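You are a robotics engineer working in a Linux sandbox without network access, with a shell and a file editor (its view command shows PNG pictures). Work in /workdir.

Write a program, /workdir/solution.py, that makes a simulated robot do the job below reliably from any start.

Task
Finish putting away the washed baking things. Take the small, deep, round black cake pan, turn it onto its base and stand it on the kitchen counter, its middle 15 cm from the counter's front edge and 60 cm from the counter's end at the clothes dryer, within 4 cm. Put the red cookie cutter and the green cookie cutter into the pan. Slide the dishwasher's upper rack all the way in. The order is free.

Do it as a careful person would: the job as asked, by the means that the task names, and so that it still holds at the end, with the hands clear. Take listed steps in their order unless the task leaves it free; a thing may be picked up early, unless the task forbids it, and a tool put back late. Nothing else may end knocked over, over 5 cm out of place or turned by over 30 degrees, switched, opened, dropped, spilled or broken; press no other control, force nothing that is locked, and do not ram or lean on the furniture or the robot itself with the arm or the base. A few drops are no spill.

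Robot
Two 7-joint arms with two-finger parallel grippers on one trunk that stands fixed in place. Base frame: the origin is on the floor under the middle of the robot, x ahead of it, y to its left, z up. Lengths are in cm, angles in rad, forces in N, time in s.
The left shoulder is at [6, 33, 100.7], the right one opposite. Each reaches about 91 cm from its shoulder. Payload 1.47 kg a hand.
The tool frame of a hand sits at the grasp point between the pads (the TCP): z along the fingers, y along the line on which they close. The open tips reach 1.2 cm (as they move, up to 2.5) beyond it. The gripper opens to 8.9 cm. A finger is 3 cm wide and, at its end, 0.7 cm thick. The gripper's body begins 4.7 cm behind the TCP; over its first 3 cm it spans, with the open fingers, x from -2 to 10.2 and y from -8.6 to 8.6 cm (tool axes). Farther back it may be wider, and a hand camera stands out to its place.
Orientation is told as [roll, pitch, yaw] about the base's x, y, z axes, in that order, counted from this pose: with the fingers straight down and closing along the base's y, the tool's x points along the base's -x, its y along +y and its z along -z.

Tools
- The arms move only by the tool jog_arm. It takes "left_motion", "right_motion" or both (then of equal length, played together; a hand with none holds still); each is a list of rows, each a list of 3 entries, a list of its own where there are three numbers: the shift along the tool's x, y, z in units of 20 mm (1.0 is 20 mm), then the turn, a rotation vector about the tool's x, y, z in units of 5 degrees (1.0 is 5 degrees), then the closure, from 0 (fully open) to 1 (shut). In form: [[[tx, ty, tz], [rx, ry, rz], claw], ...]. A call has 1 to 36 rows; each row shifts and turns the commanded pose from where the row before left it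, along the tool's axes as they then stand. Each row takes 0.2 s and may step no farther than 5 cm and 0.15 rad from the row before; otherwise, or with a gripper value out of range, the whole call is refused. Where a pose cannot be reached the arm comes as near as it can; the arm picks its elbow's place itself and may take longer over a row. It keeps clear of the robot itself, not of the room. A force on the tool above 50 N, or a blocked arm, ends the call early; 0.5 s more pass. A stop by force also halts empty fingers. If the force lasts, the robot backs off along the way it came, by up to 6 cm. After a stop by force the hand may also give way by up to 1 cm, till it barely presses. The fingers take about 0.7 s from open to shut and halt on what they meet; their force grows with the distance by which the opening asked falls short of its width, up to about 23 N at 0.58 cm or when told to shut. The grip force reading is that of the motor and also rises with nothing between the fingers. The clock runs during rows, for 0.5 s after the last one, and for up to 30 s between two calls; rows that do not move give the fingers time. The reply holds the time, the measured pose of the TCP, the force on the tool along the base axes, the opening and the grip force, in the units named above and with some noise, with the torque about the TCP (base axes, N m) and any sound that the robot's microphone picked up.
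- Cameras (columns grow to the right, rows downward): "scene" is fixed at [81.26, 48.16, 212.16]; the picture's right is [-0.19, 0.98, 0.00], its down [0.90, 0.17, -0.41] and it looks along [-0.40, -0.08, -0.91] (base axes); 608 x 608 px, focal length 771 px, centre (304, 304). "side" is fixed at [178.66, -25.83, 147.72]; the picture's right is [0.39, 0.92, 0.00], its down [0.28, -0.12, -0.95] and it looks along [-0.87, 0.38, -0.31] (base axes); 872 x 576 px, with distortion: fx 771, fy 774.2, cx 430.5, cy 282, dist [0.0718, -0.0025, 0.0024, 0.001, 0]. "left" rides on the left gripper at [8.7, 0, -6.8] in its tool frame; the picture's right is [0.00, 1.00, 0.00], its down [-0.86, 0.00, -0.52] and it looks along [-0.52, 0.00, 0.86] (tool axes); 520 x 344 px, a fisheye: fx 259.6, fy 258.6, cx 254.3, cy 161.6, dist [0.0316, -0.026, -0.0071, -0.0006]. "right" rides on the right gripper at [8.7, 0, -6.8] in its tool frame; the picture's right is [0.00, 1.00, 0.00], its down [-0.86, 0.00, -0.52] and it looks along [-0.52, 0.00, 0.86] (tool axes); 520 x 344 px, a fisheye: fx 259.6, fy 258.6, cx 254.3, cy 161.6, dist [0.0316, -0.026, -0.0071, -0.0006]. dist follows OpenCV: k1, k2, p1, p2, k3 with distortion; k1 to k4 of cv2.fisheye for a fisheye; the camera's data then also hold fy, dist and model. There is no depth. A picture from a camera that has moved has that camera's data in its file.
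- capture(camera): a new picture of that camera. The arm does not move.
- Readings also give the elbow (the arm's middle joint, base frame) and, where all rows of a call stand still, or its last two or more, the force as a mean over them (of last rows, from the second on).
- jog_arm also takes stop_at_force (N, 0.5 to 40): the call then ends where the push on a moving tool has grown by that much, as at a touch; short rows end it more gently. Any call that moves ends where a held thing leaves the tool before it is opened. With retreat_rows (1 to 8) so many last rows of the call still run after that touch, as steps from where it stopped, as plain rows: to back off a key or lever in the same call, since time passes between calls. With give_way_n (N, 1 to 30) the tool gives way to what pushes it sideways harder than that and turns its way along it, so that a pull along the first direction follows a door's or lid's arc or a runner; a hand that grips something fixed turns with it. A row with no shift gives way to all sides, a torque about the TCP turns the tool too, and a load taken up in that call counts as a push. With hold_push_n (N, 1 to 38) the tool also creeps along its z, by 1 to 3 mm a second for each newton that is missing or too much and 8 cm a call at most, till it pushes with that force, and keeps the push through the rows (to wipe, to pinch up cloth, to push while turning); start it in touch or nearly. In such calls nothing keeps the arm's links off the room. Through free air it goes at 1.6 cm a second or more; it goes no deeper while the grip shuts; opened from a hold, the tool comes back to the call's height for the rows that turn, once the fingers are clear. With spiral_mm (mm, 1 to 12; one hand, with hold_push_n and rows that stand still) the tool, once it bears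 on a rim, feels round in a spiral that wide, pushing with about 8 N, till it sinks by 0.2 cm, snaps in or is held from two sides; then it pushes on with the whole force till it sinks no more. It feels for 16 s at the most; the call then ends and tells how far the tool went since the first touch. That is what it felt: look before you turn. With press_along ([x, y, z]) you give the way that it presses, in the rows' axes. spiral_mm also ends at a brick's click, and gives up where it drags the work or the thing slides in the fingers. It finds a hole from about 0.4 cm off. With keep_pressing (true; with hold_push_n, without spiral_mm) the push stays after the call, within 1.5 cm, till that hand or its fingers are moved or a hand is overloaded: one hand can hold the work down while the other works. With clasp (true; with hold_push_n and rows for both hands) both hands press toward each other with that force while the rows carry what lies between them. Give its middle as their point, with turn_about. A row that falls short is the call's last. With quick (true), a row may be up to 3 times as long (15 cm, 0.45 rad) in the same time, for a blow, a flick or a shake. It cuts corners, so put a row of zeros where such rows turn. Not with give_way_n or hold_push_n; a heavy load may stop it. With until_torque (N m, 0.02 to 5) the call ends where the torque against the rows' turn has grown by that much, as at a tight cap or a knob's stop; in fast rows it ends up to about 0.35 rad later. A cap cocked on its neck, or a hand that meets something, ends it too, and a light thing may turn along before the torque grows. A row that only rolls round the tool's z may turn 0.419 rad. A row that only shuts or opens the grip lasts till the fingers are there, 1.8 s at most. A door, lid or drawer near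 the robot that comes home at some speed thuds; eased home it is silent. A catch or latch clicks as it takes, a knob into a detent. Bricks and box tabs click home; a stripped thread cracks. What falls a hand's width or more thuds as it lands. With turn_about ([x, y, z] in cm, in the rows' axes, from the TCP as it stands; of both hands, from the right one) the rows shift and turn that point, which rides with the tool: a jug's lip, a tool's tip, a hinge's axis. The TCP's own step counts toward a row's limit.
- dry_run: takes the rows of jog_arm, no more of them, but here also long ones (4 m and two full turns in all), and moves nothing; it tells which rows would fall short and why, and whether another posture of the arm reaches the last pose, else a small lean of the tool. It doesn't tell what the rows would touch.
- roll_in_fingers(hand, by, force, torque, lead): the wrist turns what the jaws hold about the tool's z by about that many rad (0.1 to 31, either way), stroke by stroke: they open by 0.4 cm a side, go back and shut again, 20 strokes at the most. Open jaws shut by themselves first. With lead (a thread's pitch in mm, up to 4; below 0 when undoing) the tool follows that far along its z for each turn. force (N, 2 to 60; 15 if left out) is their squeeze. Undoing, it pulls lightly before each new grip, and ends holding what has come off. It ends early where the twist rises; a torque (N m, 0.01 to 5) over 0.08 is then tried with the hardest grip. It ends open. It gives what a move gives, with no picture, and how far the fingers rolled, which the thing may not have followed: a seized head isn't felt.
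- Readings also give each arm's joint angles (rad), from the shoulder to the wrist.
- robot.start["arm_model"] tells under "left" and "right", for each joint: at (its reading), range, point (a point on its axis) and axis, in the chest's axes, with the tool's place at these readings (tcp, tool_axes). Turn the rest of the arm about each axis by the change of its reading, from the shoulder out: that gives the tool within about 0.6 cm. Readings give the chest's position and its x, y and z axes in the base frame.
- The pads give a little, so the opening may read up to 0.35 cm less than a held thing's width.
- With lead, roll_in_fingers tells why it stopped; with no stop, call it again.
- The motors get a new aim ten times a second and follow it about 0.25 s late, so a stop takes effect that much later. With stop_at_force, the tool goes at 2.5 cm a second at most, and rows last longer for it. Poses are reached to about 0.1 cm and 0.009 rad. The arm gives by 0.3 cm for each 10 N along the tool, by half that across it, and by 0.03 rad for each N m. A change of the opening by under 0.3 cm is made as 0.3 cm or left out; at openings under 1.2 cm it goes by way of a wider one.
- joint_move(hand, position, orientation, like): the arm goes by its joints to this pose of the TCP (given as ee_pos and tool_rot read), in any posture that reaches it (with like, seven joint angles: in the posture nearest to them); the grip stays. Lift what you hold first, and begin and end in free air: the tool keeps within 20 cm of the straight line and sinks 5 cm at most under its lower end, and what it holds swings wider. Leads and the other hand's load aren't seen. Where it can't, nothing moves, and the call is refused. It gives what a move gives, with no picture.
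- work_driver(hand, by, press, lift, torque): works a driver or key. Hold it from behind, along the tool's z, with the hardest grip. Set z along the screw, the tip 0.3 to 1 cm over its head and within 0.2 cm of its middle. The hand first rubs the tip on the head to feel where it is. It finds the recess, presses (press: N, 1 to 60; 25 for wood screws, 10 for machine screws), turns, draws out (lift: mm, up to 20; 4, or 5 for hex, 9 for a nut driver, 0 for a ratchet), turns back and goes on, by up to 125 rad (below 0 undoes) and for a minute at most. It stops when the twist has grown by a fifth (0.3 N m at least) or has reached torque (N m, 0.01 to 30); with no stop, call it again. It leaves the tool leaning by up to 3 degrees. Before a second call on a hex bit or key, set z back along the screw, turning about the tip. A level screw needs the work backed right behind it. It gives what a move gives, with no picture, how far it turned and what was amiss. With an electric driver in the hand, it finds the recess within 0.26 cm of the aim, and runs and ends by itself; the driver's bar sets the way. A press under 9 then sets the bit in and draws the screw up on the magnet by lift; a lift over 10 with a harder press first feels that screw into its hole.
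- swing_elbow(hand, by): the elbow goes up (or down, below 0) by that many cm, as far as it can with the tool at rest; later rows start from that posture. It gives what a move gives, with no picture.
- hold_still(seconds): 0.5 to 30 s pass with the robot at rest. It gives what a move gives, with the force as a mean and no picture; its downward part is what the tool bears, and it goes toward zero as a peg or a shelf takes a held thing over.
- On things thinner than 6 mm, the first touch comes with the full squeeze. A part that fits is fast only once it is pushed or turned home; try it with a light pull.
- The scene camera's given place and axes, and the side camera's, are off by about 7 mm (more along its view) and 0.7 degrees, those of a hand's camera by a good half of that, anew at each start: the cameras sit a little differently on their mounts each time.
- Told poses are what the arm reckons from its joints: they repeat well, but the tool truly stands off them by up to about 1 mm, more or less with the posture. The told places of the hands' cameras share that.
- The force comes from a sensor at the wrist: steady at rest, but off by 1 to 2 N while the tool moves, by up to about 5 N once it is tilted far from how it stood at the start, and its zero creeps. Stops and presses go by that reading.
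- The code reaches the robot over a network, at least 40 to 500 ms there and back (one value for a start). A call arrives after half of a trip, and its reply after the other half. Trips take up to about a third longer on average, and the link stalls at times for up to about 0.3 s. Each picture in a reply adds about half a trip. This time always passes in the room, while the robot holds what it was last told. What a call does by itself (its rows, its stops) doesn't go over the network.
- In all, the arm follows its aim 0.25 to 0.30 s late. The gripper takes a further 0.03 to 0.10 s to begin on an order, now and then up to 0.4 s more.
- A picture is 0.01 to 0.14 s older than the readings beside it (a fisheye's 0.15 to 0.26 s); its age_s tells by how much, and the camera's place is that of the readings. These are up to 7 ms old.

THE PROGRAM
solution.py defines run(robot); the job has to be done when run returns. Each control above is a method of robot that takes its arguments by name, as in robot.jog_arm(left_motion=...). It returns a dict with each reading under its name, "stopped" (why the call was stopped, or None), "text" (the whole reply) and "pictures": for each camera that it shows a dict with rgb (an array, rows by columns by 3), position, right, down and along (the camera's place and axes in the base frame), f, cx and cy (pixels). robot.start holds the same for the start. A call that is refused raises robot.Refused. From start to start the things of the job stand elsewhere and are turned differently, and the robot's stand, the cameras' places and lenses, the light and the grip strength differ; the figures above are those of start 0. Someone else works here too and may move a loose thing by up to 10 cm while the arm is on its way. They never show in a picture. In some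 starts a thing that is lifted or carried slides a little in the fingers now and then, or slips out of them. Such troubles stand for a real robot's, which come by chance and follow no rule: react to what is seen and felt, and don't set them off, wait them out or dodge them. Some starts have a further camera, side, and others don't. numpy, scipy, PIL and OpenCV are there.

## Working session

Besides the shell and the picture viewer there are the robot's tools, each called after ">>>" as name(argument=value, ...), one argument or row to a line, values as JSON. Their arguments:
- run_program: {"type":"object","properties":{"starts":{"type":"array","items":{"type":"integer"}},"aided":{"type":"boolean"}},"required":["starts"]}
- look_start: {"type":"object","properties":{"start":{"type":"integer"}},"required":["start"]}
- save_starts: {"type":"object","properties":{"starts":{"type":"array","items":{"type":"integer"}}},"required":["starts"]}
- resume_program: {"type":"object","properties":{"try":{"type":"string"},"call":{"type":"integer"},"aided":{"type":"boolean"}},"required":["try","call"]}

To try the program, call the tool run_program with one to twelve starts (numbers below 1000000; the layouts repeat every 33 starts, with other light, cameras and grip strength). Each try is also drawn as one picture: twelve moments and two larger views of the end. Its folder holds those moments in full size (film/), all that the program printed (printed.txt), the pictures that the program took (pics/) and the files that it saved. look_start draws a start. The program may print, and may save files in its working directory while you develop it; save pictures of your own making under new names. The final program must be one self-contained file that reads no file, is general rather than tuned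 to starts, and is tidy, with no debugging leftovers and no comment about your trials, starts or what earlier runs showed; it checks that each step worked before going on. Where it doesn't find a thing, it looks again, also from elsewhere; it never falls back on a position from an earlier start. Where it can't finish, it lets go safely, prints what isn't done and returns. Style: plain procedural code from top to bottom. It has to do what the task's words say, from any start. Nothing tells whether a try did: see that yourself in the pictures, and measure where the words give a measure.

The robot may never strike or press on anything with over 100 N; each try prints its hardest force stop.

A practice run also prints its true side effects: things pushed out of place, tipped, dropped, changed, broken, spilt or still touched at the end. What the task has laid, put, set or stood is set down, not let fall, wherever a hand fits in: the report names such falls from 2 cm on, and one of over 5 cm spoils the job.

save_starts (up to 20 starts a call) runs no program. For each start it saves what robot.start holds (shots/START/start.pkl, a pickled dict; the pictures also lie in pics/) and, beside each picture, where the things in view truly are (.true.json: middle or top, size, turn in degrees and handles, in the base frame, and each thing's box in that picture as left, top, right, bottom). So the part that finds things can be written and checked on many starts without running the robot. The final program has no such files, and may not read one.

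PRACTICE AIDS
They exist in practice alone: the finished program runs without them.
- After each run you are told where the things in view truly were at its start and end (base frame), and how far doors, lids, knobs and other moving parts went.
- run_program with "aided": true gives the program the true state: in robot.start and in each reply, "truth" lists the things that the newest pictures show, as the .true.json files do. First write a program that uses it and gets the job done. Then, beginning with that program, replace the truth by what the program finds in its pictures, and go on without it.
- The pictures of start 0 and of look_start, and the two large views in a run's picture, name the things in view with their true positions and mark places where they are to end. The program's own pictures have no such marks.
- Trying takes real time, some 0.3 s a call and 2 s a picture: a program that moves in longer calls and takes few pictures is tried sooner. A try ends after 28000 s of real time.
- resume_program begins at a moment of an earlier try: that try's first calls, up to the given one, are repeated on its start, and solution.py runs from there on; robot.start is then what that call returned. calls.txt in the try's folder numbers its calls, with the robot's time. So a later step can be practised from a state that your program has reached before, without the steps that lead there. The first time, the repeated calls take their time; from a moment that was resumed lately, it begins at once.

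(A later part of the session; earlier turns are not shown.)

>>> run_program(
  starts=[3,5,8,13,15,17],
  aided=true,
)

```text
start 3: the program ran to its end; ended at 330 s after 157 calls; force stops 0; side effects: none; picture: runs/012_start3/film.png
truly, at the start (base frame, cm): cake pan middle [70.3, -12.3, 73.3], turned -135.0 degrees; left counter top [62.9, 31.8, 91.0], turned -135.0 degrees; cookie mold middle [59.1, 22.5, 91.6], turned 155.0 degrees; cookie mold middle [69.4, 32.2, 91.6], turned -64.0 degrees; upper dishwasher rack middle [72.0, 0.5, 67.5], slid to 36.0 (shut 0.0, open 38.0); shaker lid middle [40.6, 58.3, 109.9], turned -135.0 degrees; shaker cup middle [40.6, 58.3, 99.3], turned -135.0 degrees; cup size dial middle [77.8, 10.2, 113.2], turned to 60.0 degrees (shut 0.0, open 120.0)
truly, at the end (base frame, cm): cake pan middle [58.2, 40.3, 93.1], turned -143.0 degrees; left counter top [62.9, 31.8, 91.0], turned -135.0 degrees; cookie mold middle [60.6, 37.7, 92.0], turned 135.0 degrees; cookie mold middle [55.9, 42.7, 92.0], turned -45.0 degrees; upper dishwasher rack middle [97.4, 26.0, 67.5], slid to -0.0 (shut 0.0, open 38.0); shaker lid middle [40.6, 58.3, 109.9], turned -135.0 degrees; radio power button middle [44.8, 73.1, 125.8], slid to -0.0 (shut 0.0, open 0.3); drink mix tub middle [31.8, 67.2, 95.7], turned -90.0 degrees; shaker cup middle [40.6, 58.3, 99.3], turned -135.0 degrees; radio tuning knob middle [57.5, 59.6, 125.8], turned to 40.0 degrees (shut 0.0, open 240.0); soy sauce bottle middle [42.8, 84.5, 100.2], turned -85.0 degrees
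truly, parts that move: upper dishwasher rack slides from 0 (shut) to 380 (open) mm: 360 at the start, -0 to 360 on the way, -0 at the end; cup size dial turns from 0 (shut) to 120 (open) degrees: 60 at the start, 60 to 60 on the way, 60 at the end; radio tuning knob turns from 0 (shut) to 240 (open) degrees: 40 at the start, 40 to 40 on the way, 40 at the end; radio power button slides from 0 (shut) to 3 (open) mm: -0 at the start, -0 to -0 on the way, -0 at the end; brew button slides from 0 (shut) to 3 (open) mm: -0 at the start, -0 to -0 on the way, -0 at the end; brewer lid turns from 0 (shut) to 80 (open) degrees: -0 at the start, -0 to -0 on the way, -0 at the end; bug lamp switch turns from 0 (shut) to 40 (open) degrees: -0 at the start, -0 to -0 on the way, -0 at the end; bug lamp tray slides from 0 (shut) to 60 (open) mm: 0 at the start, 0 to 0 on the way, 0 at the end
Trouble: injected ('pan', 0, 0.3)
Done.

start 5: the program ran to its end; ended at 449 s after 234 calls; force stops 1, the hardest at 50 N; side effects: none; picture: runs/012_start5/film.png
truly, at the start (base frame, cm): cake pan middle [70.3, -19.4, 73.3], turned -135.0 degrees; left counter top [62.9, 24.8, 91.0], turned -135.0 degrees; cookie mold middle [72.1, 14.1, 91.6], turned -140.0 degrees; cookie mold middle [67.2, 24.8, 91.6], turned 163.0 degrees; upper dishwasher rack middle [72.0, -6.6, 67.5], slid to 36.0 (shut 0.0, open 38.0); shaker lid middle [40.6, 51.3, 109.9], turned -135.0 degrees; radio tuning knob middle [57.5, 52.6, 125.8], turned to 40.0 degrees (shut 0.0, open 240.0); shaker cup middle [40.6, 51.3, 99.3], turned -135.0 degrees
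truly, at the end (base frame, cm): cake pan middle [57.7, 32.5, 93.1], turned -166.0 degrees; left counter top [62.9, 24.8, 91.0], turned -135.0 degrees; cookie mold middle [61.3, 30.5, 92.0], turned -33.0 degrees; cookie mold middle [53.8, 33.8, 92.0], turned 73.0 degrees; upper dishwasher rack middle [97.4, 18.9, 67.5], slid to -0.0 (shut 0.0, open 38.0); radio power button middle [44.8, 66.1, 125.8], slid to -0.0 (shut 0.0, open 0.3); shaker lid middle [40.6, 51.3, 109.9], turned -135.0 degrees; drink mix tub middle [31.8, 60.1, 95.7], turned -90.0 degrees; shaker cup middle [40.6, 51.3, 99.3], turned -135.0 degrees; radio tuning knob middle [57.5, 52.6, 125.8], turned to 40.0 degrees (shut 0.0, open 240.0); soy sauce bottle middle [42.8, 77.4, 100.2], turned -85.0 degrees; air freshener can middle [38.9, 88.4, 103.0], turned -85.0 degrees
truly, parts that move: upper dishwasher rack slides from 0 (shut) to 380 (open) mm: 360 at the start, -0 to 360 on the way, -0 at the end; radio tuning knob turns from 0 (shut) to 240 (open) degrees: 40 at the start, 40 to 40 on the way, 40 at the end; radio power button slides from 0 (shut) to 3 (open) mm: -0 at the start, -0 to -0 on the way, -0 at the end; cup size dial turns from 0 (shut) to 120 (open) degrees: 60 at the start, 60 to 60 on the way, 60 at the end; brew button slides from 0 (shut) to 3 (open) mm: -0 at the start, -0 to -0 on the way, -0 at the end; brewer lid turns from 0 (shut) to 80 (open) degrees: -0 at the start, -0 to -0 on the way, -0 at the end; bug lamp tray slides from 0 (shut) to 60 (open) mm: 0 at the start, 0 to 0 on the way, 0 at the end; towel chest top drawer slides from 0 (shut) to 370 (open) mm: 0 at the start, 0 to 0 on the way, 0 at the end
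Trouble: the fingers did not close on the cutter
Trouble: injected ('pan', 0, 0.95)
Trouble: the green cutter did not come down where it should
Trouble: the green cutter did not come down where it should
Done.

start 8: the program ran to its end; ended at 106 s after 56 calls; force stops 0; side effects: black pan was dropped, not set down; cake pan was let fall 18 cm into its place; picture: runs/012_start8/film.png
truly, at the start (base frame, cm): cake pan middle [66.8, -15.8, 73.3], turned -135.0 degrees; left counter top [59.4, 28.3, 91.0], turned -135.0 degrees; cookie mold middle [68.8, 34.7, 91.6], turned 54.0 degrees; cookie mold middle [50.8, 22.4, 91.6], turned 14.0 degrees; upper dishwasher rack middle [68.4, -3.0, 67.5], slid to 36.0 (shut 0.0, open 38.0); shaker lid middle [37.1, 54.8, 109.9], turned -135.0 degrees; shaker cup middle [37.1, 54.8, 99.3], turned -135.0 degrees; radio tuning knob middle [54.0, 56.1, 125.8], turned to 40.0 degrees (shut 0.0, open 240.0); cup size dial middle [74.3, 6.7, 113.2], turned to 60.0 degrees (shut 0.0, open 120.0); brewer lid middle [81.7, 8.2, 117.3], turned to -0.0 degrees (shut 0.0, open 80.0)
truly, at the end (base frame, cm): cake pan middle [68.6, 0.6, 67.9], turned 177.0 degrees; left counter top [59.4, 28.3, 91.0], turned -135.0 degrees; cookie mold middle [68.8, 34.7, 91.6], turned 54.0 degrees; cookie mold middle [50.8, 22.4, 91.6], turned 14.0 degrees; upper dishwasher rack middle [68.4, -3.1, 67.5], slid to 36.04 (shut 0.0, open 38.0); shaker lid middle [37.1, 54.8, 109.9], turned -135.0 degrees; radio power button middle [41.3, 69.6, 125.8], slid to -0.0 (shut 0.0, open 0.3); drink mix tub middle [28.3, 63.6, 95.7], turned -90.0 degrees; shaker cup middle [37.1, 54.8, 99.3], turned -135.0 degrees; radio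 tuning knob middle [54.0, 56.1, 125.8], turned to 40.0 degrees (shut 0.0, open 240.0); soy sauce bottle middle [39.2, 81.0, 100.2], turned -85.0 degrees; air freshener can middle [35.3, 91.9, 103.0], turned -85.0 degrees
truly, parts that move: upper dishwasher rack slides from 0 (shut) to 380 (open) mm: 360 at the start, 360 to 360.4 on the way, 360.4 at the end; radio tuning knob turns from 0 (shut) to 240 (open) degrees: 40 at the start, 40 to 40 on the way, 40 at the end; cup size dial turns from 0 (shut) to 120 (open) degrees: 60 at the start, 60 to 60 on the way, 60 at the end; brewer lid turns from 0 (shut) to 80 (open) degrees: -0 at the start, -0 to -0 on the way, -0 at the end; brew button slides from 0 (shut) to 3 (open) mm: -0 at the start, -0 to -0 on the way, -0 at the end; bug lamp switch turns from 0 (shut) to 40 (open) degrees: -0 at the start, -0 to -0 on the way, -0 at the end; radio power button slides from 0 (shut) to 3 (open) mm: -0 at the start, -0 to -0 on the way, -0 at the end
Trouble: injected ('pan', 1, 0.5)
Trouble: no arm has a clear way to the pan
Trouble: no arm has a clear way to the pan
Trouble: no arm has a clear way to the pan
Trouble: no arm has a clear way to the pan
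Not done: the pan does not stand at its place; the red cutter is not in the pan; the green cutter is not in the pan; the upper rack is not in

start 13: the program ran to its end; ended at 183 s after 95 calls; force stops 0; side effects: black pan was dropped, not set down; cake pan was let fall 27 cm into its place; picture: runs/012_start13/film.png
truly, at the start (base frame, cm): cake pan middle [70.3, -19.4, 73.3], turned -135.0 degrees; left counter top [62.9, 24.8, 91.0], turned -135.0 degrees; cookie mold middle [62.8, 18.4, 91.6], turned 54.0 degrees; cookie mold middle [74.3, 27.1, 91.6], turned -123.0 degrees; upper dishwasher rack middle [72.0, -6.6, 67.5], slid to 36.0 (shut 0.0, open 38.0); shaker lid middle [40.6, 51.3, 109.9], turned -135.0 degrees; shaker cup middle [40.6, 51.3, 99.3], turned -135.0 degrees; radio tuning knob middle [57.5, 52.6, 125.8], turned to 40.0 degrees (shut 0.0, open 240.0)
truly, at the end (base frame, cm): cake pan middle [63.0, -10.2, 67.9], turned -108.0 degrees; left counter top [62.9, 24.8, 91.0], turned -135.0 degrees; cookie mold middle [62.8, 18.4, 91.6], turned 54.0 degrees; cookie mold middle [74.3, 27.1, 91.6], turned -123.0 degrees; upper dishwasher rack middle [72.0, -6.6, 67.5], slid to 35.99 (shut 0.0, open 38.0); shaker lid middle [40.6, 51.3, 109.9], turned -135.0 degrees; radio power button middle [44.8, 66.1, 125.8], slid to -0.0 (shut 0.0, open 0.3); drink mix tub middle [31.8, 60.1, 95.7], turned -90.0 degrees; shaker cup middle [40.6, 51.3, 99.3], turned -135.0 degrees; radio tuning knob middle [57.5, 52.6, 125.8], turned to 40.0 degrees (shut 0.0, open 240.0); soy sauce bottle middle [42.8, 77.4, 100.2], turned -85.0 degrees; air freshener can middle [38.9, 88.4, 103.0], turned -85.0 degrees
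truly, parts that move: upper dishwasher rack slides from 0 (shut) to 380 (open) mm: 360 at the start, 359.9 to 360 on the way, 359.9 at the end; radio tuning knob turns from 0 (shut) to 240 (open) degrees: 40 at the start, 40 to 40 on the way, 40 at the end; radio power button slides from 0 (shut) to 3 (open) mm: -0 at the start, -0 to -0 on the way, -0 at the end; cup size dial turns from 0 (shut) to 120 (open) degrees: 60 at the start, 60 to 60 on the way, 60 at the end; brew button slides from 0 (shut) to 3 (open) mm: -0 at the start, -0 to -0 on the way, -0 at the end; brewer lid turns from 0 (shut) to 80 (open) degrees: -0 at the start, -0 to -0 on the way, -0 at the end; bug lamp switch turns from 0 (shut) to 40 (open) degrees: -0 at the start, -0 to -0 on the way, -0 at the end
Trouble: injected ('pan', 2, 0.1)
Trouble: the pan is not where it was
Trouble: the pan is not where it was
Trouble: no arm has a clear way to the pan
Trouble: no arm has a clear way to the pan
Not done: the pan does not stand at its place; the red cutter is not in the pan; the green cutter is not in the pan; the upper rack is not in

start 15: the program ran to its end; ended at 338 s after 202 calls; force stops 0; side effects: black pan was dropped, not set down; cake pan was let fall 11 cm into its place; picture: runs/012_start15/film.png
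truly, at the start (base frame, cm): cake pan middle [63.2, -12.3, 73.3], turned -135.0 degrees; left counter top [55.9, 31.8, 91.0], turned -135.0 degrees; cookie mold middle [56.3, 25.6, 91.6], turned -6.0 degrees; cookie mold middle [70.4, 25.1, 91.6], turned 156.0 degrees; upper dishwasher rack middle [64.9, 0.5, 67.5], slid to 36.0 (shut 0.0, open 38.0); cup size dial middle [70.7, 10.2, 113.2], turned to 60.0 degrees (shut 0.0, open 120.0); brew button middle [76.8, 4.7, 113.2], slid to -0.0 (shut 0.0, open 0.3); shaker lid middle [33.6, 58.3, 109.9], turned -135.0 degrees; radio tuning knob middle [50.4, 59.6, 125.8], turned to 40.0 degrees (shut 0.0, open 240.0); brewer lid middle [78.2, 11.7, 117.3], turned to -0.0 degrees (shut 0.0, open 80.0)
truly, at the end (base frame, cm): cake pan middle [69.7, -18.9, 67.9], turned -104.0 degrees; left counter top [55.9, 31.8, 91.0], turned -135.0 degrees; cookie mold middle [58.6, 21.7, 91.6], turned 2.0 degrees; cookie mold middle [70.4, 25.1, 91.6], turned 156.0 degrees; upper dishwasher rack middle [64.9, 0.5, 67.5], slid to 36.01 (shut 0.0, open 38.0); shaker lid middle [33.6, 58.3, 109.9], turned -135.0 degrees; radio power button middle [37.7, 73.1, 125.8], slid to -0.0 (shut 0.0, open 0.3); shaker cup middle [33.6, 58.3, 99.3], turned -135.0 degrees; drink mix tub middle [24.7, 67.2, 95.7], turned -90.0 degrees; radio tuning knob middle [50.4, 59.6, 125.8], turned to 40.0 degrees (shut 0.0, open 240.0); soy sauce bottle middle [35.7, 84.5, 100.2], turned -85.0 degrees; air freshener can middle [31.8, 95.5, 103.0], turned -85.0 degrees
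truly, parts that move: upper dishwasher rack slides from 0 (shut) to 380 (open) mm: 360 at the start, 360 to 360.1 on the way, 360.1 at the end; cup size dial turns from 0 (shut) to 120 (open) degrees: 60 at the start, 60 to 60 on the way, 60 at the end; brew button slides from 0 (shut) to 3 (open) mm: -0 at the start, -0 to -0 on the way, -0 at the end; radio tuning knob turns from 0 (shut) to 240 (open) degrees: 40 at the start, 40 to 40 on the way, 40 at the end; brewer lid turns from 0 (shut) to 80 (open) degrees: -0 at the start, -0 to -0 on the way, -0 at the end; radio power button slides from 0 (shut) to 3 (open) mm: -0 at the start, -0 to -0 on the way, -0 at the end; bug lamp switch turns from 0 (shut) to 40 (open) degrees: -0 at the start, -0 to -0 on the way, -0 at the end; bug lamp tray slides from 0 (shut) to 60 (open) mm: 0 at the start, 0 to 0 on the way, 0 at the end
Trouble: injected ('pan', 2, 0.7)
Trouble: the pan is not to be seen
Trouble: the pan is not to be seen
Trouble: the pan is not to be seen
Trouble: the pan is not to be seen
Trouble: the pan is not to be seen
Not done: the pan does not stand at its place; the red cutter is not in the pan; the green cutter is not in the pan; the upper rack is not in

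start 17: the program ran to its end; ended at 355 s after 155 calls; force stops 0; side effects: none; picture: runs/012_start17/film.png
truly, at the start (base frame, cm): cake pan middle [73.8, -22.9, 73.3], turned -135.0 degrees; left counter top [66.5, 21.2, 91.0], turned -135.0 degrees; cookie mold middle [82.7, 20.5, 91.6], turned -26.0 degrees; cookie mold middle [76.9, 11.5, 91.6], turned 50.0 degrees; upper dishwasher rack middle [75.5, -10.1, 67.5], slid to 36.0 (shut 0.0, open 38.0); shaker lid middle [44.2, 47.7, 109.9], turned -135.0 degrees; shaker cup middle [44.2, 47.7, 99.3], turned -135.0 degrees; radio tuning knob middle [61.0, 49.0, 125.8], turned to 40.0 degrees (shut 0.0, open 240.0)
truly, at the end (base frame, cm): cake pan middle [61.2, 29.7, 93.1], turned -169.0 degrees; left counter top [66.5, 21.2, 91.0], turned -135.0 degrees; cookie mold middle [57.3, 31.0, 92.0], turned 163.0 degrees; cookie mold middle [64.6, 29.4, 92.0], turned -92.0 degrees; upper dishwasher rack middle [101.0, 15.4, 67.5], slid to -0.0 (shut 0.0, open 38.0); radio power button middle [48.4, 62.5, 125.8], slid to -0.0 (shut 0.0, open 0.3); shaker lid middle [44.2, 47.7, 109.9], turned -135.0 degrees; drink mix tub middle [35.3, 56.6, 95.7], turned -90.0 degrees; shaker cup middle [44.2, 47.7, 99.3], turned -135.0 degrees; soy sauce bottle middle [46.3, 73.9, 100.2], turned -85.0 degrees; air freshener can middle [42.4, 84.9, 103.0], turned -85.0 degrees; radio tuning knob middle [61.0, 49.0, 125.8], turned to 40.0 degrees (shut 0.0, open 240.0); lint trap lid middle [12.7, 88.4, 93.4], turned to -0.0 degrees (shut 0.0, open 100.0)
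truly, parts that move: upper dishwasher rack slides from 0 (shut) to 380 (open) mm: 360 at the start, -0 to 360 on the way, -0 at the end; radio tuning knob turns from 0 (shut) to 240 (open) degrees: 40 at the start, 40 to 40 on the way, 40 at the end; lint trap lid turns from 0 (shut) to 100 (open) degrees: -0 at the start, -0 to -0 on the way, -0 at the end; cup size dial turns from 0 (shut) to 120 (open) degrees: 60 at the start, 60 to 60 on the way, 60 at the end; brew button slides from 0 (shut) to 3 (open) mm: -0 at the start, -0 to -0 on the way, -0 at the end; brewer lid turns from 0 (shut) to 80 (open) degrees: -0 at the start, -0 to -0 on the way, -0 at the end; bug lamp switch turns from 0 (shut) to 40 (open) degrees: -0 at the start, -0 to -0 on the way, -0 at the end; bug lamp tray slides from 0 (shut) to 60 (open) mm: 0 at the start, 0 to 0 on the way, 0 at the end
Trouble: injected ('cutter', 1, 0.6)
Done.
```

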